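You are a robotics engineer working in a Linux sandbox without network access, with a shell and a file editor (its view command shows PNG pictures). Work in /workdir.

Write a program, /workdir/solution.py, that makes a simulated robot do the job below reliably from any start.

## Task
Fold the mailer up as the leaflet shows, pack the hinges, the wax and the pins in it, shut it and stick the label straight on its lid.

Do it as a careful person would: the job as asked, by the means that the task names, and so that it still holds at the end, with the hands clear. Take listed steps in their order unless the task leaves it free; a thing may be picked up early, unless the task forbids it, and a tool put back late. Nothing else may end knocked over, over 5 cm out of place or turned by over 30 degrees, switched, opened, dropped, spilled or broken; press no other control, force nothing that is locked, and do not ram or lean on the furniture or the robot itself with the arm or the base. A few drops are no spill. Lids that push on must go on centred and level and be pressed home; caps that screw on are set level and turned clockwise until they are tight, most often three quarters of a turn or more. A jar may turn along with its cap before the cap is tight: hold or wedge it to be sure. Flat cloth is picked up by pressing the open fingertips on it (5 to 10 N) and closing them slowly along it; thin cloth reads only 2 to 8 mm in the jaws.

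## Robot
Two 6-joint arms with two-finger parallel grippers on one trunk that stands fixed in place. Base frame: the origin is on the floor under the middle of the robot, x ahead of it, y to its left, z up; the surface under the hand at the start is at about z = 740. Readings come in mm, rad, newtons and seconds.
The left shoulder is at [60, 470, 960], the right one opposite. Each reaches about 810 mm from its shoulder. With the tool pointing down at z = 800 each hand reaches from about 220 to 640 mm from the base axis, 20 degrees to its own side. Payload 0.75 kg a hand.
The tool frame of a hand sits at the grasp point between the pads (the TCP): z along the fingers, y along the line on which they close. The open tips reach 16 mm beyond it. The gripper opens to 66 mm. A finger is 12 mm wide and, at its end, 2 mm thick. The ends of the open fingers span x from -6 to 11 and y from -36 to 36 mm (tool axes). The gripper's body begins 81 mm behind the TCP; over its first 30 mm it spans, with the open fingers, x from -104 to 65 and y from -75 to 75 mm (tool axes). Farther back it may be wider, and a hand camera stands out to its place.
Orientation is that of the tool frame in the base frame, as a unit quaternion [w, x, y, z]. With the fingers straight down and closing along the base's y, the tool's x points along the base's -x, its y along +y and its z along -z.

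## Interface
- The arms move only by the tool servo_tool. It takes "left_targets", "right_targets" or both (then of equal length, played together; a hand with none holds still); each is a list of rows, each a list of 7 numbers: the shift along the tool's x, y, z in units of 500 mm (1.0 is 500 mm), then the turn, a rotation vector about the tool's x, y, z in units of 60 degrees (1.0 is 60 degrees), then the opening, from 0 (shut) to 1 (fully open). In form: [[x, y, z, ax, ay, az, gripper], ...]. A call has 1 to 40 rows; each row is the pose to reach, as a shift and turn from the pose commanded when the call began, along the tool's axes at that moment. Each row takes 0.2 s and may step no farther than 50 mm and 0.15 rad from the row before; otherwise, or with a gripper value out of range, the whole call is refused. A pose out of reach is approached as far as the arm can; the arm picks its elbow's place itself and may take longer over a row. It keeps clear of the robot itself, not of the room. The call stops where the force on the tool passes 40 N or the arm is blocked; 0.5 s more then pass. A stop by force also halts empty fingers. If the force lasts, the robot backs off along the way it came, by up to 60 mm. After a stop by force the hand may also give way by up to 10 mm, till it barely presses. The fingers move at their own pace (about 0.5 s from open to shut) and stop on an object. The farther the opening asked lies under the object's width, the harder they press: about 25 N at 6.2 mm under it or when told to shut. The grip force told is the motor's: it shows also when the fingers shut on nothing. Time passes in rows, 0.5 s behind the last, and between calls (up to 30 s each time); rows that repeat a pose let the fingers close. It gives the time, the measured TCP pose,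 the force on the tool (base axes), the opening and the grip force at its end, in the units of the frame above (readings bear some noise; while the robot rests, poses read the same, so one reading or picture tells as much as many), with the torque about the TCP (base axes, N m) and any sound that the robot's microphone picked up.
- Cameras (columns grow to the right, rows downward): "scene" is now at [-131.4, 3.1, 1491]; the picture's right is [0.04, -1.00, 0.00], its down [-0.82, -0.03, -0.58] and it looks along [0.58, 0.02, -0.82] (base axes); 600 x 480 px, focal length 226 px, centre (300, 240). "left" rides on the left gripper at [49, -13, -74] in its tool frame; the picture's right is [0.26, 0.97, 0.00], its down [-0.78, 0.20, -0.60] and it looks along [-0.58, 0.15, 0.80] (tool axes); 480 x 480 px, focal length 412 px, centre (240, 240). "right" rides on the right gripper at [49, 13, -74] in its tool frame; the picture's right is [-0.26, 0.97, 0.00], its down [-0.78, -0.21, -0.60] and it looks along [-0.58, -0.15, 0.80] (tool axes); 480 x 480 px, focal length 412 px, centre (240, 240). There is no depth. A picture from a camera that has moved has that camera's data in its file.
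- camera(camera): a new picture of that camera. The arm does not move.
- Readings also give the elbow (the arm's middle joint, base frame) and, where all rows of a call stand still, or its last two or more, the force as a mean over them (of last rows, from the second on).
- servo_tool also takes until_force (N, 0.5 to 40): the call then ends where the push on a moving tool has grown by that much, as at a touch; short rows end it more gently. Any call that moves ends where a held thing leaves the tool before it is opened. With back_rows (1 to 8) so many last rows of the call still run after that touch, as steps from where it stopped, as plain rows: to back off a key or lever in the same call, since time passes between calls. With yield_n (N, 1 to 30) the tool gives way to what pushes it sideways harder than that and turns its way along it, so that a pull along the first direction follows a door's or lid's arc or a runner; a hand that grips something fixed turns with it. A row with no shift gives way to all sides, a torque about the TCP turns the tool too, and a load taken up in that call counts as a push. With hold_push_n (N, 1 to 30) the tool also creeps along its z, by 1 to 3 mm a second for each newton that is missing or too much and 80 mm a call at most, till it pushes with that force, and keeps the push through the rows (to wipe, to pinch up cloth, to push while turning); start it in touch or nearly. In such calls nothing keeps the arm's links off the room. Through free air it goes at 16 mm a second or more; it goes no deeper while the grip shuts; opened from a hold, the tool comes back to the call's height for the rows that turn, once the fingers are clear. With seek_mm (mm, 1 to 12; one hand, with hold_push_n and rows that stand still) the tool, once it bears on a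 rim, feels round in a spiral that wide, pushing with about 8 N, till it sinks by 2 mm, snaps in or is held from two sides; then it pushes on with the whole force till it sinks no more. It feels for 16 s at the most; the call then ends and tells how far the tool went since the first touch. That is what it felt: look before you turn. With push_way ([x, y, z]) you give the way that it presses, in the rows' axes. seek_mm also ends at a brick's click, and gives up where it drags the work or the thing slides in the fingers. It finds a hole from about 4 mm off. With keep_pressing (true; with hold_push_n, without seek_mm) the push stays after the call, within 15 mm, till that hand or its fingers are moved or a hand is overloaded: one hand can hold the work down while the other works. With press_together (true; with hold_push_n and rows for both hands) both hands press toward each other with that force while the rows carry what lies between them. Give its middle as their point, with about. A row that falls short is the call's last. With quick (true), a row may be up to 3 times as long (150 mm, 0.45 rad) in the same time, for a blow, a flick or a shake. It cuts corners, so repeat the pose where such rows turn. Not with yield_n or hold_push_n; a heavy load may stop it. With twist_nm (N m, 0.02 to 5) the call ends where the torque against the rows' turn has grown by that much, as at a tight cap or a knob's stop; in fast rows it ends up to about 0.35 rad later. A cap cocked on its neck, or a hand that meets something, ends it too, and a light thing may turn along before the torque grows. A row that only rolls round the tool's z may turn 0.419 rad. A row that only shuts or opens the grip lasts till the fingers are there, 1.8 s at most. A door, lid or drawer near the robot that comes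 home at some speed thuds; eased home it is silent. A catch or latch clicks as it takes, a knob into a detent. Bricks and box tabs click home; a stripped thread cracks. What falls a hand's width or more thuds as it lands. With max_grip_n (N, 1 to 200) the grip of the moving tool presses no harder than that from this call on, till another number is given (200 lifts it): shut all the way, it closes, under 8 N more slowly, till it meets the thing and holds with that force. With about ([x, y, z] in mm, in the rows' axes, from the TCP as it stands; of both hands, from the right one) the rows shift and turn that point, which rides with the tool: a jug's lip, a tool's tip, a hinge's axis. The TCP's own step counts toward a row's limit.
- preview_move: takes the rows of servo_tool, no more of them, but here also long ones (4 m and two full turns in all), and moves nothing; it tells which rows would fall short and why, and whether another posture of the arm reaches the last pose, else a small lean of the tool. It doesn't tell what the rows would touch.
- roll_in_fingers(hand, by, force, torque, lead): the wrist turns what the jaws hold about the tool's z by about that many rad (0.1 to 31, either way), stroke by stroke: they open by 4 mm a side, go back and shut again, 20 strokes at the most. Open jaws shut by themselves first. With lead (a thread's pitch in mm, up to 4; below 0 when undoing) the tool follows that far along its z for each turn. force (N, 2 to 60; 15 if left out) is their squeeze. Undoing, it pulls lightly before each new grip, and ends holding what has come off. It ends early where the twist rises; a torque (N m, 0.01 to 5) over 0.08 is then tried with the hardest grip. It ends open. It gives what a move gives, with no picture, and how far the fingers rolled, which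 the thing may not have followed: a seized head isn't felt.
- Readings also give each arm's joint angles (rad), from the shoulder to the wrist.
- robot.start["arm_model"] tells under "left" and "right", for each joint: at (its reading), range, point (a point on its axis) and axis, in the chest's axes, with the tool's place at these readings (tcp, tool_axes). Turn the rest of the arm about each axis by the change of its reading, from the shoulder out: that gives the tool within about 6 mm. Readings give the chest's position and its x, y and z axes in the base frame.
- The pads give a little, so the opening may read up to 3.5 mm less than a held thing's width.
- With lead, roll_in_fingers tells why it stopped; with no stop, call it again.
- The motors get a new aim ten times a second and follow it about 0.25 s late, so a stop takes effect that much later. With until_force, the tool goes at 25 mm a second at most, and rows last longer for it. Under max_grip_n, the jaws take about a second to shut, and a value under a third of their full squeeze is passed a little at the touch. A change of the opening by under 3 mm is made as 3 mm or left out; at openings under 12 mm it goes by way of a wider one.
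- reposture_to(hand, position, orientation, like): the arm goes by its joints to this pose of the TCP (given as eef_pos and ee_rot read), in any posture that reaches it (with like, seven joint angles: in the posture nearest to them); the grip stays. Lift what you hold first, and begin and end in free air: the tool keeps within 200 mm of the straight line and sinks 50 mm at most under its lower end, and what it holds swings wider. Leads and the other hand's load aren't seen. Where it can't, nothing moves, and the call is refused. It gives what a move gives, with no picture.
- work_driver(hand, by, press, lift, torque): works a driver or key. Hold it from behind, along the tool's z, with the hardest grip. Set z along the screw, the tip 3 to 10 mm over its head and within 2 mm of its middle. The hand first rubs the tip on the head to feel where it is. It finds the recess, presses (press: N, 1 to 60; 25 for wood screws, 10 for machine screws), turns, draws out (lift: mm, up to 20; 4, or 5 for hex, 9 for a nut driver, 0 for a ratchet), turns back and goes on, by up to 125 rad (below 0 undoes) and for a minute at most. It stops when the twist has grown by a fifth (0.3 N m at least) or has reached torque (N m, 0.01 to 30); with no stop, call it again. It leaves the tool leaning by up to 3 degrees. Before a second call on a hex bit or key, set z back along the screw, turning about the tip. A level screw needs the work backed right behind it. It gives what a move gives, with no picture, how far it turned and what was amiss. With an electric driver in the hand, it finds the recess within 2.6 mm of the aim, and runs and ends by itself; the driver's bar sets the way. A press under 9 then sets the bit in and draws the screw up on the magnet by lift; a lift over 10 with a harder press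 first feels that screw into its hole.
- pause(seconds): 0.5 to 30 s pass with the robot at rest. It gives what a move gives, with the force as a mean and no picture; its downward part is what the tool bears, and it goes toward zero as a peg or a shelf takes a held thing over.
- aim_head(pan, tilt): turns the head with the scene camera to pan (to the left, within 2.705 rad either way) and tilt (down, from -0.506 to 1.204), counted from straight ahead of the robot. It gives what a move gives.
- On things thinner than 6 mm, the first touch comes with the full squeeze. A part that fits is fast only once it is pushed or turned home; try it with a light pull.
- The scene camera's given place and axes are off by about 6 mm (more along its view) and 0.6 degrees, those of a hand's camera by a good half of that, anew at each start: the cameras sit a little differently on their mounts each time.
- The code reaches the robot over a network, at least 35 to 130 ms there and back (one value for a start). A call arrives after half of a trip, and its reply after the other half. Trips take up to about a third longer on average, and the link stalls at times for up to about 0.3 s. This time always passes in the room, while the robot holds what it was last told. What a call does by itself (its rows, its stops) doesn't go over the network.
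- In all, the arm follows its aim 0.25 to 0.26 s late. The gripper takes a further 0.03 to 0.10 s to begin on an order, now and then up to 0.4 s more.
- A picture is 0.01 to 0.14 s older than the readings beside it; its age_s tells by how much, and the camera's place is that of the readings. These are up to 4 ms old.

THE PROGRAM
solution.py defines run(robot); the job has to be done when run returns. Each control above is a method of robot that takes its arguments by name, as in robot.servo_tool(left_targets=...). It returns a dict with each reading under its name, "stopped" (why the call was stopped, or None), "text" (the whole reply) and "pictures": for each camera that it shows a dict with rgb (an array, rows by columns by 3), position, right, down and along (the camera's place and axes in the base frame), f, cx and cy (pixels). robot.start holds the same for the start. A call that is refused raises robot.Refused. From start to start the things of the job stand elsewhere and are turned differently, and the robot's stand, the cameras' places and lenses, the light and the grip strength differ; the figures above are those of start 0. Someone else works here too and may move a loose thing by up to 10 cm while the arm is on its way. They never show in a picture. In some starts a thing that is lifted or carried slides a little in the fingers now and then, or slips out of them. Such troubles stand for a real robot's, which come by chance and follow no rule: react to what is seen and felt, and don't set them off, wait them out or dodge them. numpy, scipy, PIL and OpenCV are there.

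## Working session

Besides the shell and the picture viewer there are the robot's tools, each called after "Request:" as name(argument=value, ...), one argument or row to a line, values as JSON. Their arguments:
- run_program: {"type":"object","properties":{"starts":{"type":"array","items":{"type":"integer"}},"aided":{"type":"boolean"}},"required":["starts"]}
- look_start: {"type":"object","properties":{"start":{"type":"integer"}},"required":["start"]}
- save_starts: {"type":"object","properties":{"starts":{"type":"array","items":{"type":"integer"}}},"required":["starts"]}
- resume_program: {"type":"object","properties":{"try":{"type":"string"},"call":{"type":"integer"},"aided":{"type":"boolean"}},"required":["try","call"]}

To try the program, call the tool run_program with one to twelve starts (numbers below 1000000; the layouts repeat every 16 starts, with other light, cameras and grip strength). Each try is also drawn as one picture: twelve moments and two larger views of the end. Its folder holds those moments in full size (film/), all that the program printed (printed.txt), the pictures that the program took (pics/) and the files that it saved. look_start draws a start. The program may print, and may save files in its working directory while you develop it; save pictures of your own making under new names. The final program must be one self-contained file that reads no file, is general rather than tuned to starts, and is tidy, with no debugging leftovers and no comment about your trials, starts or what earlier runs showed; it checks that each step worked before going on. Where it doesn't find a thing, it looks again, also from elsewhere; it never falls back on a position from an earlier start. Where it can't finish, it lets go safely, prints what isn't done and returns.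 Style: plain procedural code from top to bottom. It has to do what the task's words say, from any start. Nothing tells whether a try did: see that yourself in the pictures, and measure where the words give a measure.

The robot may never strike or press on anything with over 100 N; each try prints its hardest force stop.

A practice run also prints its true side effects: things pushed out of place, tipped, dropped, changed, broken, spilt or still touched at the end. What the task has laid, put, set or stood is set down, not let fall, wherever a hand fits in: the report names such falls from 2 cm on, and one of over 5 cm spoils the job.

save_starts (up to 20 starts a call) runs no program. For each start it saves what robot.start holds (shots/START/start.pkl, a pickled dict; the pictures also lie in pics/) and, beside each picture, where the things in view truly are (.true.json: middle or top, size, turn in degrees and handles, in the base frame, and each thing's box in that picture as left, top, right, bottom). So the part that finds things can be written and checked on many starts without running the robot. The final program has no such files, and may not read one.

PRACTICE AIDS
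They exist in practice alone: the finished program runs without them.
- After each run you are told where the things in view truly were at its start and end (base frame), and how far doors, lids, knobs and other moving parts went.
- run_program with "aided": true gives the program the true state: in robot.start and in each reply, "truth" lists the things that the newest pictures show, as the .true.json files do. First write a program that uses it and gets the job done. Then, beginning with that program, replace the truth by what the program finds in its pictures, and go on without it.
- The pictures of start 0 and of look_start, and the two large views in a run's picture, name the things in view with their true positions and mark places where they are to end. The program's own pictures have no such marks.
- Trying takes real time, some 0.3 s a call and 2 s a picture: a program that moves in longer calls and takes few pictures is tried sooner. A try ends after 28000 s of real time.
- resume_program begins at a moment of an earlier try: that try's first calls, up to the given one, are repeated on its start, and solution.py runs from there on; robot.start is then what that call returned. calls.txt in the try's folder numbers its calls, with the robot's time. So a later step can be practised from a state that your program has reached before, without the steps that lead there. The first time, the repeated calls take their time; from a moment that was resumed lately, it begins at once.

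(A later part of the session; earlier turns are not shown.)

```bash
cd /workdir; cat dev/p4_see.py dev/p5_plan.py
```

```text
PRIOR = {h: np.r_[np.radians([1, 0.7, 0.7, 3, 2, 4]), 5, 5, 3, np.radians([0.5] * 3), 2.5, 2.5, 4, np.radians([0.35] * 3)] for h in HANDS}
PRIOR['scene'] = np.r_[7, 7, 7, np.radians([0.6] * 3)]


def camera_pose(view, cal):
    if view['name'] == 'scene':
        return view['given'][0] + cal[:3], expm(cal[3:]) @ view['given'][1]
    p, R = true_fk(view['name'], view['joints'], cal)
    offset, axes = S['mount'][view['name']]
    return p + R @ (offset + cal[12:15]), R @ expm(cal[15:]) @ axes


def look(name):
    pic = S['robot'].camera(camera=name)['pictures'][name]
    rgb = cv2.GaussianBlur(np.asarray(pic['rgb'], np.float32), (0, 0), 0.7) + 4
    view = dict(name=name, rgb=rgb, red=np.log(rgb[..., 0] / rgb[..., 1]), light=rgb.mean(2), f=pic['f'], centre=np.array([pic['cx'], pic['cy']]) - 0.5,
                given=(np.array(pic['position']), pic_axes(pic)), joints=joints(name) if name in HANDS else None)
    view['eye'], view['axes'] = camera_pose(view, S['cal'][name])
    return view


def project(view, points):
    x = (points - view['eye']) @ view['axes']
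    return x[..., :2] / np.maximum(x[..., 2:], 10) * view['f'] + view['centre']


def sample(image, pixels, outside=np.nan):
    return map_coordinates(image, [pixels[..., 1], pixels[..., 0]], order=1, cval=outside)


def seen_from(view, box):
    """The same view with its camera given in the mailer's own frame."""
    M = rot_z(box['yaw'])
    return dict(view, eye=M.T @ (view['eye'] - [box['x'], box['y'], 0]), axes=M.T @ view['axes'])


def card_mask(view, box):
    mask = np.zeros(view['red'].shape, np.uint8)
    for panel, shape in SHAPES.items():
        R, p = placed(panel, box)
        for w in (-1.5, 0, 1.5):
            corners = project(view, np.c_[shape, np.full(len(shape), w)] @ R.T + p)
            cv2.fillPoly(mask, [np.round(np.clip(corners, -3000, 3000) * 16).astype(np.int32)], 1, shift=4)
    return mask


def silhouette(view, box):
    """Rim points that should stand out against the table: their numbers, the face that each is on, and the way out in the picture."""
    P, T, N = rims(box)
    x = project(view, P)
    t = project(view, P + T) - x
    n = t[:, ::-1] * [-1, 1] / (np.linalg.norm(t, axis=1, keepdims=True) + 1e-9)
    index, n = np.tile(np.arange(len(P)), 2), np.vstack([n, -n])
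    face = 1.5 * np.sign(((project(view, P + N) - x)[index] * n).sum(1))[:, None]
    x = project(view, P[index] + face * N[index])
    mask = card_mask(view, box).astype(np.float32)
    free = sum(sample(mask, x + d * n, 1) for d in (2, 4)) < 0.1
    return index[free], face[free], n[free]


def find_edges(view, x, n, reach):
    """Along each way out, the place within reach where brown card gives way to the green table."""
    steps = np.arange(-reach - 4, reach + 4.1, 0.5)
    line = x[:, None] + n[:, None] * steps[:, None]
    red, light = sample(view['red'], line), sample(view['light'], line)
    drop = red[:, 6:-10] - red[:, 10:-6]
    inside, outside = red[:, :-16], red[:, 16:]
    likely = (inside - outside > 0.2) & (inside > -0.02) & (inside < 0.42) & (outside < 0) & (np.minimum(light[:, :-16], light[:, 16:]) > 50)
    drop = np.where(likely, drop, 0)
    return x + n * steps[8 + drop.argmax(1)][:, None], drop.max(1) > 0.06


def fit_view(view, box, reaches, loose=()):
    """Moves the camera round the mailer, and turns the loose panels, till the outline lies on the picture's edges."""
    near, shape = seen_from(view, box), at_origin(box)
    for reach in reaches:
        index, face, n = silhouette(near, shape)
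        P, _, N = rims(shape)
        target, found = find_edges(near, project(near, P[index] + face * N[index]), n, reach)
        if found.sum() < 30:
            return None

        def changed(a):
            return (dict(near, eye=near['eye'] + a[:3], axes=expm(a[3:6] / 300) @ near['axes']),
                    dict(shape, **{panel: shape[panel] + da for panel, da in zip(loose, a[6:])}))

        def misses(a):
            moved, bent = changed(a)
            points, _, normals = rims(bent) if loose else (P, None, N)
            return np.r_[((project(moved, points[index] + face * normals[index]) - target) * n).sum(1)[found], a[:6] * 0.02, a[6:] * 0.2]

        fit = least_squares(misses, np.zeros(6 + len(loose)), loss='cauchy', f_scale=max(reach / 5, 0.7), max_nfev=12)
        near, shape = changed(fit.x)
    good = (np.abs(fit.fun[:found.sum()]) < 1.5).sum()
    spread = np.linalg.inv(fit.jac.T @ fit.jac + 1e-6 * np.eye(len(fit.x)))
    return dict(name=view['name'], joints=view['joints'], given=view['given'], eye=near['eye'], axes=near['axes'], good=good, share=good / len(index),
                weight=np.linalg.cholesky(np.linalg.inv(spread[:6, :6])).T / 5, angles={k: (shape[k], spread[6 + i, 6 + i] ** 0.5) for i, k in enumerate(loose)})


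def disagreement(fit, cal, pose):
    eye, axes = camera_pose(fit, cal)
    M = rot_z(pose[2])
    return fit['weight'] @ np.r_[M.T @ (eye - [pose[0], pose[1], 0]) - fit['eye'], logm(M.T @ axes @ fit['axes'].T) * 300]


def adjust(learn):
    """Finds the mailer's place from the views of it; with learn, also the errors of arms and cameras from all views so far."""
    places, names = S['places'] if learn else S['places'][-1:], list(PRIOR) if learn else []
    cuts = np.cumsum([len(PRIOR[name]) for name in names], dtype=int)

    def unpack(x):
        *errors, poses = np.split(x, cuts)
        return dict(S['cal'], **{name: e * PRIOR[name] for name, e in zip(names, errors)}), poses.reshape(-1, 3) / [1, 1, 100], errors

    def misses(x):
        cal, poses, errors = unpack(x)
        return np.concatenate([disagreement(fit, cal[fit['name']], pose) for place, pose in zip(places, poses) for fit in place['fits']] + errors)

    start = np.concatenate([S['cal'][name] / PRIOR[name] for name in names] + [place['pose'] * [1, 1, 100] for place in places])
    result = least_squares(misses, start, loss='soft_l1', max_nfev=15)
    S['cal'], poses, _ = unpack(result.x)
    for place, pose in zip(places, poses):
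        place['pose'] = pose
    S['box'].update(x=poses[-1][0], y=poses[-1][1], yaw=poses[-1][2])
    return np.sqrt(np.mean(result.fun ** 2))


def new_place():
    S['places'] = [place for place in S['places'] if place['fits']] + [dict(pose=np.array([S['box'][k] for k in ('x', 'y', 'yaw')]), fits=[])]


CELL = 4.0
MAP_X, MAP_Y = np.meshgrid(np.arange(0, 1000, CELL), np.arange(-640, 840, CELL), indexing='ij')


def cells(points):
    """Column and row in the map of the table for points of the room."""
    return (np.asarray(points)[..., 1::-1] - [MAP_Y[0, 0], MAP_X[0, 0]]) / CELL


def from_above(view, image, height=0.0):
    pixels = project(view, np.dstack([MAP_X, MAP_Y, np.full(MAP_X.shape, TABLE + height)])).astype(np.float32)
    return cv2.remap(image, pixels[..., 0], pixels[..., 1], cv2.INTER_LINEAR)


def tints(view):
    """Redness and blueness of each pixel, counted from the table's own green."""
    tint = np.log(view['rgb'][..., ::2] / view['rgb'][..., 1:2])
    above = from_above(view, tint)[(np.abs(MAP_X - 480) < 150) & (np.abs(MAP_Y - 130) < 450) & (from_above(view, view['light']) > 70)]
    green = above[above[:, 0] < -0.08]
    return np.moveaxis(tint - (np.median(green, 0) if len(green) > 50 else [-0.23, -0.05]), -1, 0)


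def table_and_card(view):
    """Maps of where the bare table and where brown card are seen."""
    red, blue, light = (from_above(view, image) for image in (*tints(view), view['light']))
    return (np.abs(red) < 0.1) & (np.abs(blue) < 0.12) & (light > 50), (red > 0.18) & (red < 0.55) & (blue < -0.04) & (blue > -0.4) & (light > 50)


def disk(radius):
    return cv2.getStructuringElement(cv2.MORPH_ELLIPSE, (2 * radius + 1, 2 * radius + 1))


def map_things(view):
    """The table's near edge, and a map of how high the things round the mailer stand: small boxes, the dark label feeder, tall things."""
    table, card = table_and_card(view)
    mailer = cv2.dilate(shadow(view, S['box']), disk(2)) > 0
    S['edge'] = MAP_X[np.argmax((table[:, 110:280].mean(1) > 0.3) & (MAP_X[:, 0] > 170)), 0]
    things = cv2.morphologyEx((~table & ~mailer & (MAP_X > S['edge'] + 15)).astype(np.uint8), cv2.MORPH_OPEN, disk(2))
    count, blobs, stats, _ = cv2.connectedComponentsWithStats(things)
    light, heights = from_above(view, view['light']), np.zeros(count, np.float32)
    for k in range(1, count):
        area, dark = stats[k, 4] * CELL ** 2, np.mean(light[blobs == k] < 0.6 * np.median(light[table]))
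        heights[k] = 0 if area < 900 else 76 if 12000 < area < 60000 and dark > 0.45 else 26 if area < 25000 else 300
    beside = (MAP_Y > 600) & (MAP_X < 640) & (heights[blobs] > 100)
    S['heights'] = cv2.dilate(heights[blobs] * ~beside, disk(2))


def shadow(view, box):
    """The map of the table that the mailer hides from the camera."""
    mask, eye = np.zeros(MAP_X.shape, np.uint8), view['eye']
    for panel, shape in SHAPES.items():
        R, p = placed(panel, box)
        rays = np.c_[shape, np.zeros(len(shape))] @ R.T + p - eye
        cv2.fillPoly(mask, [np.round(cells(eye + rays * (TABLE - eye[2]) / np.minimum(rays[:, 2:], -30)) * 16).astype(np.int32)], 1, shift=4)
    return mask


def spot_mailer(view, turns, within=130):
    """The place and turn, among those given, at which the mailer's outline covers most card and least table."""
    table, card = table_and_card(view)
    picture, best = card.astype(np.float32) - table, (-np.inf,)
    for yaw in turns:
        box = dict(S['box'], yaw=yaw)
        stamp = shadow(view, box).astype(np.float32)
        stamp = 2 * stamp - cv2.dilate(stamp, np.ones((9, 9)))
        x, y, w, h = cv2.boundingRect((stamp != 0).astype(np.uint8))
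        scores = cv2.matchTemplate(picture, stamp[y:y + h, x:x + w], cv2.TM_CCORR)
        row, column = (np.indices(scores.shape) - [[[y]], [[x]]]) * CELL
        k = np.unravel_index(np.where(np.hypot(row, column) < within, scores, -np.inf).argmax(), scores.shape)
        best = max(best, (scores[k] / np.abs(stamp).sum(), box['x'] + row[k], box['y'] + column[k], yaw))
    return best


def lean(azimuth, elevation, roll, tilt=0.0):
    """The tool with its body toward an azimuth, at an elevation; roll 0 has the camera on top; tilt tips it toward the mailer's front."""
    back, e = rot_z(np.radians(azimuth))[:, 0], np.radians(elevation)
    return turn([1, 0, 0], tilt) @ frame(-np.cos(e) * back - np.sin(e) * UP, np.cos(e) * UP - np.sin(e) * back) @ rot_z(np.radians(roll))


def room(points, box=None):
    """Way points given in the mailer's frame (from the middle of its floor's card), as way points of the room."""
    M, origin = placed('floor', box)
    return [(origin + M @ p, M @ R, grip, M @ push, tool_point) for p, R, grip, push, tool_point in points]


def height_at(points, heights):
    column, row = np.moveaxis(np.round(cells(points)).astype(int), -1, 0)
    return heights[np.clip(row, 0, heights.shape[0] - 1), np.clip(column, 0, heights.shape[1] - 1)]


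def strain(h, p, R, load=0.0, heights=True):
    """For runs of poses (along the last axis): how near they come to the arm's limits. Under 1 they are in easy reach and clear of things."""
    q = ik(h, p, R) - S['cal'][h][:6]
    wrist = p - 200 * R[..., 2] - shoulder(h)
    over = [(np.hypot(wrist[..., 0], wrist[..., 1]) - 500) / (80 + 0.25 * np.minimum(wrist[..., 2] + 15, 0)), (np.linalg.norm(wrist, axis=-1) - 530) / 60,
            (q[..., 2] - 2.3) / 0.5, (np.abs(q[..., 3]) - 1.5) / 1.2, (q[..., 4] - 1.6) / 0.45, (0.8 - q[..., 4]) / 0.55, (np.abs(q[..., 5]) - 2.2) / 0.65]
    over.append(load * np.abs(np.cross(wrist, R[..., 2])[..., 2]) / np.hypot(wrist[..., 0], wrist[..., 1]) / 8)
    body = p[..., None, :] + np.vstack([BODY, TIP]) @ R.swapaxes(-1, -2)
    things = height_at(body, S['heights'])
    things = things * (heights | (things > 40))
    hits = ((things > 0) & (body[..., 2] < TABLE + things + 8)) | ((body[..., 0] < 200) & (body[..., 2] < 858))
    worst = np.maximum(np.max(over, 0), 9 * hits.any(-1)).max(-1)
    return np.maximum(worst, 9 * (np.abs(np.diff(q, axis=-2)) > 2.5).any((-1, -2)))


def strain_at(h, points, places):
    """The strain of way points in the mailer's frame, with the mailer at each of the places (x, y, yaw)."""
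    M, origin = rot_z(places[:, 2])[:, None], np.c_[places[:, :2], np.full(len(places), TABLE + 1.5)][:, None]
    p, R = np.array([point[0] for point in points]), np.array([point[1] for point in points])
    return strain(h, origin + (M @ p[..., None])[..., 0], M @ R, np.array([20.0 * (point[3][2] < -15) for point in points]))


def here():
    return np.array([[S['box'][k] for k in ('x', 'y', 'yaw')]])


def other(h):
    return HANDS[h == 'left']


def best_ways(job, places):
    """A job lists, for the working hand and then for the helping one, the ways it could go. Gives, for each working hand, the strains of all ways."""
    return {h: [np.array([strain_at(hand, way, places) for way in ways]) for hand, ways in zip((h, other(h)), job)] for h in HANDS}


def job_strain(job, places):
    return np.min([np.max([part.min(0) for part in parts], 0) for parts in best_ways(job, places).values()], 0)


def choose(job):
    """The working hand and the easiest way for each hand, with the mailer where it is."""
    table = best_ways(job, here())
    h = min(HANDS, key=lambda hand: max(part.min() for part in table[hand]))
    return [h] + [ways[part.argmin()] for ways, part in zip(job, table[h])]


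GRID = np.stack(np.meshgrid(np.arange(245, 530, 15.0), np.arange(-105, 316, 15.0), np.radians(np.arange(-180, 180, 7.5)), indexing='ij'), -1)


def crowding(places):
    """For the mailer at each place: 0 where it is free, 1 where it would nudge a small box, more where it may not go."""
    points = rims(at_origin(S['box']))[0][::5]
    points = points @ rot_z(places[:, 2]).swapaxes(1, 2) + np.c_[places[:, :2], np.zeros(len(places))][:, None]
    things = height_at(points, S['heights'])
    things = np.where(points[..., 2] < TABLE + things + 8, things, 0).max(1)
    floor_edge = places[:, 0] - 98 * np.abs(np.cos(places[:, 2])) - 54 * np.abs(np.sin(places[:, 2]))
    return np.where((things > 40) | (points[..., 0] < np.where(points[..., 2] > TABLE + 60, 210, 140)).any(1) | (floor_edge < S['edge'] + 10), 100, things > 0)


def route(jobs):
    """A way over the table to a place where the first job, and if it can be the next ones too, can be done with ease."""
    places = GRID.reshape(-1, 3)
    toll = 1 + 12 * crowding(places).reshape(GRID.shape[:3])
    gap = GRID - here()[0]
    cost = np.where(np.hypot(np.hypot(gap[..., 0], gap[..., 1]) / 15, wrap(gap[..., 2]) / np.radians(7.5)) < 1.3, 0, np.inf)
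    steps = [step for step in np.ndindex(3, 3, 3) if step != (1, 1, 1)]
    for _ in range(60):
        padded = np.pad(np.pad(cost, ((1, 1), (1, 1), (0, 0)), constant_values=np.inf), ((0, 0), (0, 0), (1, 1)), 'wrap')
        options = [padded[i:, j:, k:][:cost.shape[0], :cost.shape[1], :cost.shape[2]] + toll * np.linalg.norm([i - 1, j - 1, k - 1]) for i, j, k in steps]
        cost = np.minimum(cost, np.min(options, 0))
    came = np.argmin(options, 0)
    open_places = np.flatnonzero((toll.ravel() < 100) & (cost.ravel() < 1000))
    first = job_strain(jobs[0], places[open_places])
    open_places, first = open_places[first < 1], first[first < 1]
    if not len(first):
        raise Failed('there is no free place on the table for the next step')
    score, going = cost.ravel()[open_places] * 0.5 + 10 * (toll.ravel()[open_places] > 1) + 40 * first ** 2, np.ones(len(first), bool)
    for job in jobs[1:]:
        going &= job_strain(job, places[open_places]) < 0.8
        score -= 10 * going
    node, path = np.array(np.unravel_index(open_places[score.argmin()], cost.shape)), []
    while not path or cost[last] > 0:
        last = tuple(node)
        path.insert(0, GRID[last])
        node = (node + steps[came[last]] - 1) % cost.shape
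```

```bash
cd /workdir; cat dev/p6_jobs.py dev/p7_look.py
```

```text
AZIMUTH = {'front': -90, 'tuck': 90, '-': 180, '+': 0}
ROLLS = (90, -90)


def pad(R, toward, width=66.0):
    """The tip of the finger that lies toward a direction."""
    return np.array([2.0, np.sign(R[:, 1] @ toward) * width / 2, 16.0])


def polar(radius, degrees, across=0.0):
    z = (radius + 1j * across) * np.exp(1j * np.radians(degrees))
    return np.array([z.real, z.imag])


def by_crease(panel, along):
    """A function that gives the point so far out and up from a crease that lies flat, in the mailer's frame."""
    _, point, way, _ = PANELS[panel]
    start = np.array([point[0] + along * abs(way[1]), point[1] + along * abs(way[0]), 0.0])
    return lambda out, up: start + out * np.array([*way, 0.0]) + up * UP


def pinch_ways(panel):
    """One fingertip on the card inside the crease, the other beyond the flap's edge; then the hand tips over."""
    azimuth, ways = AZIMUTH.get(panel, AZIMUTH.get(panel[-1])), []
    for along in {'front': (-70, -30, 30, 70), 'tuck': (-45, 0, 45)}.get(panel, (-5,)):
        foot = by_crease(panel, along)(PANELS[panel][3] - 62.5, 1.5)
        for roll in ROLLS:
            poses = [lean(azimuth, elevation, roll) for elevation in (87, 107, 125)]
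            ways.append([at(foot, R, pad(poses[0], -rot_z(np.radians(azimuth))[:, 0]), push=-20 * UP) for R in poses])
    return ways


def scoop(point, edge):
    """The fingertips come down beside a lifted edge and slip under it."""
    return [(point(out, up), np.zeros(3)) for out, up in ((edge + 14, 10), (edge + 4, 2.5), (edge - 8, 2.5))]


def behind(point, lengths, angles, force):
    """The place at the back of the last of a chain of panels, and a push square to that panel."""
    place = sum(polar(length, angle) for length, angle in zip(lengths, angles)) + polar(0, angles[-1], -3.5)
    return point(*place), point(*polar(0, angles[-1], force)) - point(0, 0)


def front_ways(u):
    point = by_crease('front', u)
    path = scoop(point, polar(55, S['box']['front'])[0]) + [behind(point, [r], [a], 5) for r, a in ((45, 25), (43, 45), (43, 70), (43, 95), (43, 120), (44, 137), (45, 148))]
    return [[at(p, lean(azimuth, 48, roll), grip=0, push=push) for p, push in path] for roll in ROLLS for azimuth in (-90, -110, -70)]


def back_ways():
    """One stroke raises wall and lid by the tuck flap; a second one goes in under the lid and folds the wall itself."""
    point = by_crease('back', 0)
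    first = scoop(point, 159.5 + polar(48.5, S['box']['tuck'])[0])
    first += [behind(point, (55, 104.5, reach), angles, 1) for reach, *angles in ((36, 5, 9, 34), (33, 13, 22, 51), (30, 29, 43, 76), (29, 49, 65, 98), (29, 69, 88, 122), (29, 88, 108, 142))]
    second = [(point(*place), np.zeros(3)) for place in (polar(188, 85), polar(192, 55), (160, 70), (125, 26), (60, 26))]
    second += [behind(point, [r], [a], force) for r, a, force in ((40, 60, 2), (44, 90, 5), (46, 110, 5), (46, 128, 6), (47, 140, 8), (47, 150, 9))]
    return [[at(p, lean(azimuth, e, roll), grip=0, push=push) for path, e in ((first, 47), (second, 38)) for p, push in path] for roll in ROLLS for azimuth in (90, 70, 110)]


def hold_ways(spots, width=0.0):
    """Fingertips on the card at (u, v), with the hand at an azimuth and elevation, in one of some rolls."""
    ways = []
    for u, v, azimuth, elevation, rolls in spots:
        for roll in rolls:
            R = lean(azimuth, elevation, roll)
            lowest = np.array([8.0 if R[2, 0] < -0.05 else -4.0 if R[2, 0] > 0.05 else 2.0, -2 * np.sign(np.round(R[2, 1], 1)), 16.0])
            ways.append([at([u, v, 1.5], R, lowest, width / 66)])
    return ways


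def back_job():
    low, high = (hold_ways([(0, -38, azimuth, elevation, ROLLS) for azimuth in (-90, -75, -105)]) for elevation in (52, 72))
    return [back_ways(), [a + b for a, b in zip(low, high)]]


def front_job():
    return [front_ways(45), hold_ways([(-62, 21, 195, 65, [-90]), (-62, 16, 180, 74, [-90])])]


def ear_ways(ear):
    """The shut fingertips come in from the side behind an ear, and sweep it round over the floor."""
    sign, fore, now = 1 if ear[-1] == '+' else -1, 1 if ear.startswith('back') else -1, S['box'][ear]
    path = [(85, now - 12, 0), (39, now - 28, 0)] + [(37 - angle / 50, angle, 1.7) for angle in np.linspace(now + 5, 152, 7)]
    ways = []
    for roll in (90 * sign, 180, -90 * sign)[:3 if fore > 0 else 2]:
        ways.append([])
        for radius, angle, force in path:
            (out, inward), push = polar(radius, angle, -5), polar(0, angle, force)
            swing = np.interp(angle, (0, 152), (-10, 18))
            ways[-1].append(at([sign * (95 + out), fore * (54 - inward), 20], lean(90 - sign * (90 + fore * swing), 43, roll), grip=0, push=[sign * push[0], -fore * push[1], 0]))
    return ways


def side_holds(end):
    sign = 1 if end == '+' else -1
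    return hold_ways([(-sign * 40, v, 90 + sign * (90 + swing), 77, (0, -90 * sign)) for v, swing in ((-10, 0), (-5, 25))])


def ear_job(ear):
    return [ear_ways(ear), side_holds(ear[-1])]


def roll_ways(end):
    """One fingertip lifts the side and rolls it over the ears; the other comes to stand outside it, so that the jaws end round the double wall."""
    point, top, inner = by_crease('outer' + end, 0), S['box']['top' + end], S['box']['inner' + end]
    # Angles of outer wall, top and inner wall; the fingertip's reach up the inner wall and its push; the hand's elevation, opening and tilt.
    stages = np.array([(5, top + 5, inner + 10, 42, 1, 48, 0, 0), (14, top + 12, inner + 19, 38, 1, 48, 0, 0), (32, top + 12, inner + 20, 33, 1, 48, 0, 0),
                       (56, top + 8, inner + 14, 32, 1, 48, 20, 0), (75, 8, max(inner + 10, 28), 32, 1.5, 46, 38, 4), (90, 10, max(inner + 14, 32), 33, 2, 45, 52, 8), (90, 15, 60, 35, 2.5, 50, 54, 10),
                       (90, 16, 88, 38, 3, 68, 48, 10), (90, 18, 112, 40, 3, 85, 39, 10), (90, 25, 125, 42, 2, 90, 30, 10)])
    stages = np.vstack([stages[:1]] + [np.linspace(a, b, int(abs(b[6] - a[6]) / 4.5) + 2)[1:] for a, b in zip(stages, stages[1:])])
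    path = [(place, 48, 0, 0) for place in scoop(point, 62 + polar(52, top + inner)[0])]
    path += [(behind(point, (55, 7, stage[3]), np.cumsum(stage[:3]), stage[4]), *stage[5:]) for stage in stages]
    ways = []
    for roll in ROLLS:
        poses = [lean(AZIMUTH[end], elevation, roll, tilt) for _, elevation, _, tilt in path]
        ways.append([at(p, R, pad(R, point(0, 0.3) - point(1, 0), width + 2), width / 66, push) for ((p, push), _, width, _), R in zip(path, poses)])
    return ways


def roll_job(end):
    return [roll_ways(end), side_holds(end)]




def turning_holds(sense):
    """One fingertip pins the card; the other stands on the table behind an edge and pushes it round."""
    box, ways = S['box'], []
    holds = [((125, -39), (190, -59))] + [((-128, -18), (-152, -79))] * (abs(box['front']) < 45)
    holds += [((-125, 39), (-190, 59)), ((68, 168), (92, 230)), ((-57, 181), (-119, 206))] * (box['back'] < 20)
    for pin, pusher in holds:
        pin, pusher = np.array([pin[0] * sense, pin[1], 1.5]), np.array([pusher[0] * sense, pusher[1], -1.5])
        across = unit(pusher - pin)
        for finger in (-1, 1):
            for tilt in (0, -22, 22):
                R = turn(across, tilt) @ frame(-UP + across * across[2], np.cross(finger * across, -UP))
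                ways.append([at(pin, R, np.array([2 - 6 * np.sign(np.round(R[2, 0], 1)), -34.0 * finger, 16]), 1)])
    return ways


def wall_grips():
    """The jaws round the top of the standing front wall."""
    turns = [(u, turn([0, 1, 0], pitch) @ lean(0, 90, roll)) for u in (-32, 32) for pitch in (0, -25, 25) for roll in (0, 180)]
    return [[at(spot('front', u, -90, box=at_origin(S['box'])) - UP * (TABLE + 1.5), turn([1, 0, 0], 90 - S['box']['front']) @ R, grip=0)] for u, R in turns]
def viewpoints(h, targets, distances, lowest):
    """Reachable poses of a hand, clear of everything, from which its camera looks at one of the targets; with their joint angles."""
    draw, (offset, axes) = S['dice'].uniform, S['mount'][h]
    R = np.array([lean(draw(-180, 180), draw(48, 90), draw(-180, 180)) for _ in range(1500)])
    along = R @ axes[:, 2]
    p = np.array(targets)[S['dice'].integers(len(targets), size=len(R))] - along * draw(*distances, (len(R), 1)) - R @ offset
    body = p[:, None] + np.vstack([BODY, TIP]) @ R.swapaxes(1, 2)
    card = rims(S['box'])[0][::4]
    clear = np.linalg.norm(body[:, ::3, None] - card, axis=-1).min((1, 2)) > 55
    good = clear & (along[:, 2] < -np.sin(np.radians(lowest))) & (strain(h, p[:, None], R[:, None]) < 0.75) & (body[..., 2].min(1) > TABLE + 95) & (p[:, 1] * SIDE[h] > -170)
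    return p[good], R[good], ik(h, p[good], R[good])


def look_from(h, p, R):
    travel(h, at(p, R, np.zeros(3), 1), height=None)
    return look(h)


def calibrate(h, count):
    """Looks at the flat blank from many postures, and learns from that where the hand and its camera really are."""
    p, R, q = viewpoints(h, [spot('floor', u, v) for u in (-60, 0, 60) for v in (-20, 50, 120)], (230, 300), 48)
    if len(p) < count:
        raise Failed('the %s hand cannot get a good look at the mailer' % h)
    weighted, chosen = q * [2, 2, 2, 1.2, 1.5, 0.6], [int(np.argmin(R[:, 2] @ S['mount'][h][1][:, 2]))]
    while len(chosen) < count:
        chosen.append(int(np.linalg.norm(weighted[:, None] - weighted[chosen], axis=-1).min(1).argmax()))
    k, known = chosen[0], sum(fit['name'] == h for place in S['places'] for fit in place['fits'])
    while chosen:
        k = min(chosen, key=lambda i: np.abs(q[i] - q[k]).max())
        chosen.remove(k)
        view = look_from(h, p[k], R[k])
        box = S['box'] if known > 2 else dict(S['box'], **dict(zip(('x', 'y', 'yaw'), spot_mailer(view, S['box']['yaw'] + np.radians(np.arange(-12, 13, 3)))[1:])))
        fit = fit_view(view, box, (25, 15, 8, 4, 3, 3))
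        print(h, 'view', fit and (fit['good'], round(fit['share'], 2)))
        if fit and fit['good'] > 60 and fit['share'] > 0.5:
            S['places'][-1]['fits'].append(fit)
            known += 1
            if known in (1, 2, 4, 7) or not chosen:
                adjust(True)
    print('cal', adjust(True), np.degrees(S['cal'][h][:6]), S['cal'][h][6:9], S['cal'][h][12:15])


def locate(h=None):
    """Finds the mailer anew: roughly in the scene camera, then closely by a hand's camera from two sides."""
    box = S['box']
    h = h or HANDS[int(box['y'] < 0)]
    park(other(h))
    p, R, q = viewpoints(h, [spot('floor', 0, -10)], (270, 380), 58)
    new_place()
    cost = np.abs(q - S['aim'][h]).max(1)
    for _ in range(4):
        k = cost.argmin()
        cost += 4 * np.exp(-(np.linalg.norm(p - p[k], axis=1) / 90) ** 2)
        view = look_from(h, p[k], R[k])
        if not S['places'][-1]['fits']:
            score, box['x'], box['y'], box['yaw'] = spot_mailer(view, box['yaw'] + np.radians(np.arange(-24, 25, 3)))
        sync()
        fit = fit_view(view, box, (14, 8, 4, 3, 3))
        if fit and fit['good'] > 50 and fit['share'] > 0.4:
            S['places'][-1]['fits'].append(fit)
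            rms = adjust(False)
            b = true_box(); print('seen', np.array([box['x'] - b['x'], box['y'] - b['y'], np.degrees(wrap(box['yaw'] - b['yaw']))]), fit['good'], round(fit['share'], 2), round(rms, 2))
            if len(S['places'][-1]['fits']) == 2:
                return
    raise Failed('the mailer cannot be seen well enough')
```

```bash
cd /workdir; cat dev/p8_fold.py dev/p9_pack.py dev/dbg.py dev/t0.py; cat dev/mk.sh
```

```text
def with_push(point, push):
    return (*point[:3], np.asarray(push, float), point[4])


def with_grip(point, width):
    return (*point[:2], width / 66, *point[3:])


def shifted(point, shift):
    return (point[0] + shift, *point[1:])


def press_on(h, point, force=12):
    travel(h, shifted(point, 60 * UP), shifted(point, 10 * UP))
    settle(h)
    move(h, point, with_push(point, -force * UP), step=5)


def lift_off(h, height=90):
    """Takes the push off where the hand has got to, and lifts it."""
    p, R = true_fk(h, joints(h))
    move(h, at(p + 4 * UP, R, np.zeros(3)), at(p + height * UP, R, np.zeros(3)), step=20)


def slide(path):
    """Slides the mailer along the path, as far as one hold of one hand will take it."""
    path, standing = np.vstack([here(), path[1:]]), S['box']['front'] > 60
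    spins = np.sign(np.round(wrap(np.diff(path[:, 2], prepend=path[0, 2])) / 0.2))
    holds = [(0, wall_grips())] if standing else [(0, hold_ways([(u, -8, -90, 80, (0, 180)) for u in (-28, 0, 28)], 66)), (1, turning_holds(1)), (-1, turning_holds(-1))]
    best = (0,)
    for sense, ways in holds:
        count = np.argmax(np.r_[(spins != 0) & (spins != sense) & (not standing), True])
        for h in HANDS:
            for way in ways:
                points = [room(way, dict(S['box'], x=x, y=y, yaw=yaw))[0] for x, y, yaw in path[:count]]
                p, R = np.array([point[0] for point in points]), np.array([point[1] for point in points])
                strains = [strain(h, p[:n + 1], R[:n + 1]) for n in range(count)]
                n = sum(s < 0.97 for s in strains)
                best = max(best, (n, -abs(sense) - strains[n - 1], h, points[:n]), key=lambda option: option[:2])
    if best[0] < 2:
        raise Failed('no hand can slide the mailer on')
    n, _, h, points = best
    park(other(h))
    if standing:
        travel(h, with_grip(shifted(points[0], -45 * points[0][1][:, 2]), 36), with_grip(points[0], 36))
        settle(h)
        jaws(h, 0, 15)
        move(h, *points[1:], step=12)
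        settle(h)
        jaws(h, 36)
    else:
        press_on(h, points[0], 16)
        pulls = [b[0] - a[0] for a, b in zip(points, points[1:])]
        move(h, *[with_push(point, 8 * pull / max(np.linalg.norm(pull), 8) - 16 * UP) for point, pull in zip(points[1:], pulls)], step=9)
    brief(h, 'slid %d/%d' % (n, len(path)))
    lift_off(h)
    S['box'].update(zip(('x', 'y', 'yaw'), path[n - 1]))
    locate(h)
    return n == len(path)


def bring(jobs):
    """Sees to it that the mailer lies where the first of the jobs can be done."""
    there = True
    for _ in range(10):
        if job_strain(jobs[0], here())[0] < (0.93 if there else 0.6):
            return choose(jobs[0])
        for h in HANDS:
            park(h)
        map_things(look('scene'))
        path = route(jobs)
        print('route', len(path), path[-1] * [1, 1, 57.3])
        there = len(path) < 2 or slide(path)
    raise Failed('the mailer could not be brought to a place for the next step')


def pinch_up(h, way):
    """Pinches a flat flap's edge against the card, and tips the hand so that the edge lifts and stays a little raised."""
    (p, R0, _, _, tip), _, (_, R1, _, _, _) = room(way)
    foot, spin, sag = p + R0 @ tip, logm(R0.T @ R1) / 38, S['sag'][h]

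    def tipped(degrees, width, grip, force=20):
        return at(foot, R0 @ expm(spin * degrees), tip * [1, width / 66, 1], grip / 66, -force * UP)

    park(other(h))
    travel(h, shifted(tipped(0, 66, 66, 0), 8 * UP))
    settle(h)
    move(h, tipped(0, 66, 66, 0), tipped(0, 66, 66), step=4, max_grip_n=10)
    S['sag'][h] = sag + (joints(h) - S['aim'][h]) * [0, 0, 0, 1, 0, 0]
    for _ in range(4):
        move(h, tipped(0, 63, 53))
        if S['reply'][h + '_gripper_force'] > 7:
            break
    w = S['reply'][h + '_gripper_width'] + 1.5
    move(h, *[tipped(a, w, w - 8) for a in (1, 2, 3, 4, 6, 9, 13, 17)], tipped(23, w - 1, w - 8), tipped(38, w - 2, w - 8, 16))
    held = S['reply'][h + '_gripper_force'] > 2.5
    wait(6 if held else 0.5)
    brief(h, 'pinch')
    move(h, tipped(38, w - 2, w + 2, 6))
    S['sag'][h] = sag
    lift_off(h, 60)
    return held


def stroke(h, points, most=0, show=0):
    """Follows the way points, and pushes harder, up to a force, till the last one is reached."""
    move(h, *points[:len(points) - show], step=9) if show < len(points) else None
    for k, p in enumerate(points[max(len(points) - show, 0):]):
        move(h, p, step=9); truth(); brief(h, k, p[4])
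    p, R, _, push, tip = points[-1]
    force = np.linalg.norm(push)
    while force < most:
        short = unit(push) @ (p + R @ tip - where(h, tip))
        if short < 1:
            break
        give = np.sum((unit(push) @ jacobian(h, S['aim'][h], tip)[:3]) ** 2 / STIFFNESS) / 1000
        force = min(force + max(1.3 * short / give, most / 10), most)
        move(h, with_push(points[-1], unit(push) * force))
    truth(); brief(h, 'end %.1f N' % force, tip)


def take_up(jobs):
    """Brings the mailer to its place. The other hand holds the floor down, and the working hand goes to the beginning of its way."""
    h, way, holder = bring(jobs)
    points, holder = room(way), room(holder)
    park(h)
    press_on(other(h), holder[0])
    travel(h, shifted(points[0], 15 * UP), points[0])
    settle(h)
    return h, points, holder


def draw_back(h, *points):
    move(h, *[with_push(point, (0, 0, 0)) for point in points], step=15)
    park(h)
    lift_off(other(h))
    truth(); print(state())


def fold_back():
    """Folds the back wall well past upright, since card springs back; the holding hand meanwhile bends the lid out of the way."""
    h, points, holder = take_up([back_job(), front_job()])
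    stroke(h, points[1:9])
    wait(6)
    stroke(h, points[9:], 18)
    move(other(h), with_push(holder[1], -12 * UP), step=8)
    truth(); brief(other(h), 'tipped')
    wait(8)
    draw_back(h, points[16], points[13], points[12])


def fold_front():
    h, points, _ = take_up([front_job()])
    stroke(h, points[1:], 18)
    wait(8)
    draw_back(h, points[7], points[5])


def fold_ear(ear):
    h, points, _ = take_up([ear_job(ear), ear_job('front ear' + ear[-1])])
    stroke(h, points[1:], 6, show=SHOW)
    wait(8)
    draw_back(h, points[6], points[5], points[3])


def roll_side(end):
    h, points, _ = take_up([roll_job(end)])
    stroke(h, points[1:], show=10)
    print(jaws(h, 0, 15)); truth(); brief(h, 'squeezed')
    jaws(h, 30); truth(); brief(h, 'open')
    draw_back(h, shifted(with_grip(points[-1], 30), 60 * UP))
ITEMS = {'hinges': (88, 44, 26), 'wax': (85, 36, 20), 'pins': (60, 40, 24)}


def grasps(name, place):
    """Ways to take a small box by its long sides, each with a price for being awkward."""
    x, y, yaw = place
    ways = []
    for half in (0, 180):
        for pitch in (0, -15, 15, -30, 30):
            for tilt in (0, -12, 12):
                R = rot_z(yaw + np.radians(half)) @ turn([1, 0, 0], tilt) @ turn([0, 1, 0], pitch) @ DOWN
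                ways.append((at([x, y, TABLE + ITEMS[name][2] - 15 + abs(tilt) / 3], R, TIP, 1), abs(pitch) / 100 + abs(tilt) / 20))
    return ways


def easiest(h, ways):
    """Of way points with prices, the one that is cheapest once its strain is counted in."""
    strains = strain(h, np.array([[w[0], w[0] + 60 * UP] for w, _ in ways]), np.array([[w[1], w[1]] for w, _ in ways]), heights=False)
    k = np.argmin(np.where(strains < 1, np.maximum(strains, 0.3) + [price for _, price in ways], 99))
    if strains[k] >= 1:
        raise Failed('a place is out of reach')
    return ways[k][0]


def pick(h, name):
    place = find_item(name)
    grasp = easiest(h, grasps(name, place))
    travel(h, shifted(grasp, 40 * UP))
    settle(h)
    move(h, grasp, step=10)
    settle(h)
    jaws(h, 0, 12)
    brief(h, 'picked ' + name)
    return rot_z(-place[2]) @ grasp[1], grasp[0][2] + (grasp[1] @ TIP)[2]


def set_aside(h, name, free):
    R, z = pick(h, name)
    spots = np.c_[MAP_X[free], MAP_Y[free]]
    x, y = spots[np.argmax(np.minimum(spots[:, 1], 660) - 0.4 * np.abs(spots[:, 0] - 400))]
    target = easiest(h, [(at([x, y, z], rot_z(np.radians(yaw)) @ R, TIP), abs(np.sin(np.radians(yaw)))) for yaw in range(0, 360, 15)])
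    travel(h, shifted(target, 12 * UP), height=45)
    settle(h)
    move(h, target, step=5)
    jaws(h, 66)
    move(h, shifted(target, 70 * UP))
    print('put', x, y)
    return free & (np.hypot((MAP_X - x) / 125, (MAP_Y - y) / 85) > 1)


def clear_table():
    """Sets the three small boxes down at the left, so that the blank has room to turn."""
    h = 'left'
    table, _ = table_and_card(look('scene'))
    reach = np.hypot(MAP_X - 60, MAP_Y - 470)
    free = (cv2.erode(cv2.morphologyEx(table.astype(np.uint8), cv2.MORPH_CLOSE, disk(2)), disk(14)) > 0) & (reach > 270) & (reach < 520)
    for name in sorted(ITEMS, key=lambda name: -find_item(name)[1]):
        if find_item(name)[1] < 540:
            free = set_aside(h, name, free)
    park(h)
import pickle
np.set_printoptions(precision=1, suppress=True, linewidth=200)
NAMES = {'front wall': 'front', 'back wall': 'back', 'lid': 'lid', 'tuck flap': 'tuck'}
for a_, b_ in (('left ', '-'), ('right ', '+')):
    NAMES.update({a_ + k: v + b_ for k, v in {'front ear': 'front ear', 'back ear': 'back ear', 'outer wall': 'outer', 'wall top': 'top', 'inner wall': 'inner', 'lid wing': 'wing'}.items()})
def note(reply):
    S.setdefault('T', {}).update({t['name']: t for t in reply.get('truth', [])})
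def true_box():
    T = S['T']; box = {k: T['mailer ' + n]['now'] if 'mailer ' + n in T else S['box'][k] for n, k in NAMES.items()}
    m = T.get('mailer')
    if m: box.update(x=m['centre'][0], y=m['centre'][1], yaw=np.radians(m['yaw']), tilt=m['tilt'])
    return box
def sync():
    S['box'].update({k: v for k, v in true_box().items() if k in PANELS})
def truth(cam='scene'):
    S['robot'].camera(camera=cam); sync()
def state():
    b = true_box()
    return '(%.0f %.0f %.0f t%d) ' % (b['x'], b['y'], np.degrees(b['yaw']), b.get('tilt', 0)) + ' '.join('%s:%.0f' % (k.replace('front ', 'f').replace('back ', 'b'), b[k]) for k in PANELS if abs(b[k]) > 2.5)
def brief(h, tag='', pt=TIP):
    p, R = aimed(h); M = rot_z(S['box']['yaw'])
    print(tag, h[0], 'e', np.round(M.T @ (where(h, pt) - p - R @ pt)).astype(int), 'F', np.round(M.T @ np.array(S['reply'][h + '_force'])).astype(int), 'g', round(S['reply'][h + '_gripper_width']), round(S['reply'][h + '_gripper_force']), state())
class Counted:
    def __init__(self, robot, n): self.robot, self.n, self.start, self.Refused = robot, n, robot.start, robot.Refused
    def __getattr__(self, name):
        def call(**k):
            self.n += 1
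            r = getattr(self.robot, name)(**k)
            note(r)
            snd = [x for x in r['text'].split('\n') if 'sound' in x or 'click' in x or 'heard' in x]
            if snd: print('SOUND', snd, r.get('sound'))
            return r
        return call
def mark(name):
    pickle.dump((S['robot'].n, {k: v for k, v in S.items() if k not in ('robot', 'reply')}), open('mark_%s.pkl' % name, 'wb')); print('MARK', name, S['robot'].n)
def restore(robot, run, name):
    import glob
    n, s = pickle.load(open(glob.glob('/workdir/runs/%03d_*/mark_%s.pkl' % (run, name))[0], 'rb'))
    S.update(s, robot=Counted(robot, n), reply=robot.start); S.setdefault('unsure', set())
def find_item(name):
    t = S['T'][name]; return np.array([*t['centre'][:2], np.radians(t['yaw'])])
def run(robot):
    begin(Counted(robot, 0)); note(robot.start)
    box = S['box'] = dict({k: 0.0 for k in PANELS}, x=420., y=100., yaw=0.)
    park('right'); park('left')
    view = look('scene')
    _, box['x'], box['y'], box['yaw'] = spot_mailer(view, np.radians(np.arange(-180, 180, 4)), 400)
    new_place(); S['places'][-1]['fits'].append(fit_view(view, box, (4, 3, 2))); adjust(False)
    map_things(view)
    for h in HANDS:
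        calibrate(h, 14); park(h)
    print(here() * [1, 1, 57.3], state())
    mark('cal')
    order = ['inner-', 'inner+', 'front', 'tuck']
    for i, k in enumerate(order):
        pinch_up(*bring([[pinch_ways(x)] for x in order[i:]] + [back_job()]))
        truth(); print(k, state()); locate()
    h, way, holder = bring([back_job(), front_job()])
    mark('back')
    sweep(h, way, holder); draw_back(h); truth(); print(state())
cd /workdir/dev; cat p[0-9]*_*.py dbg.py ${1:-t1.py} > ../solution.py
```

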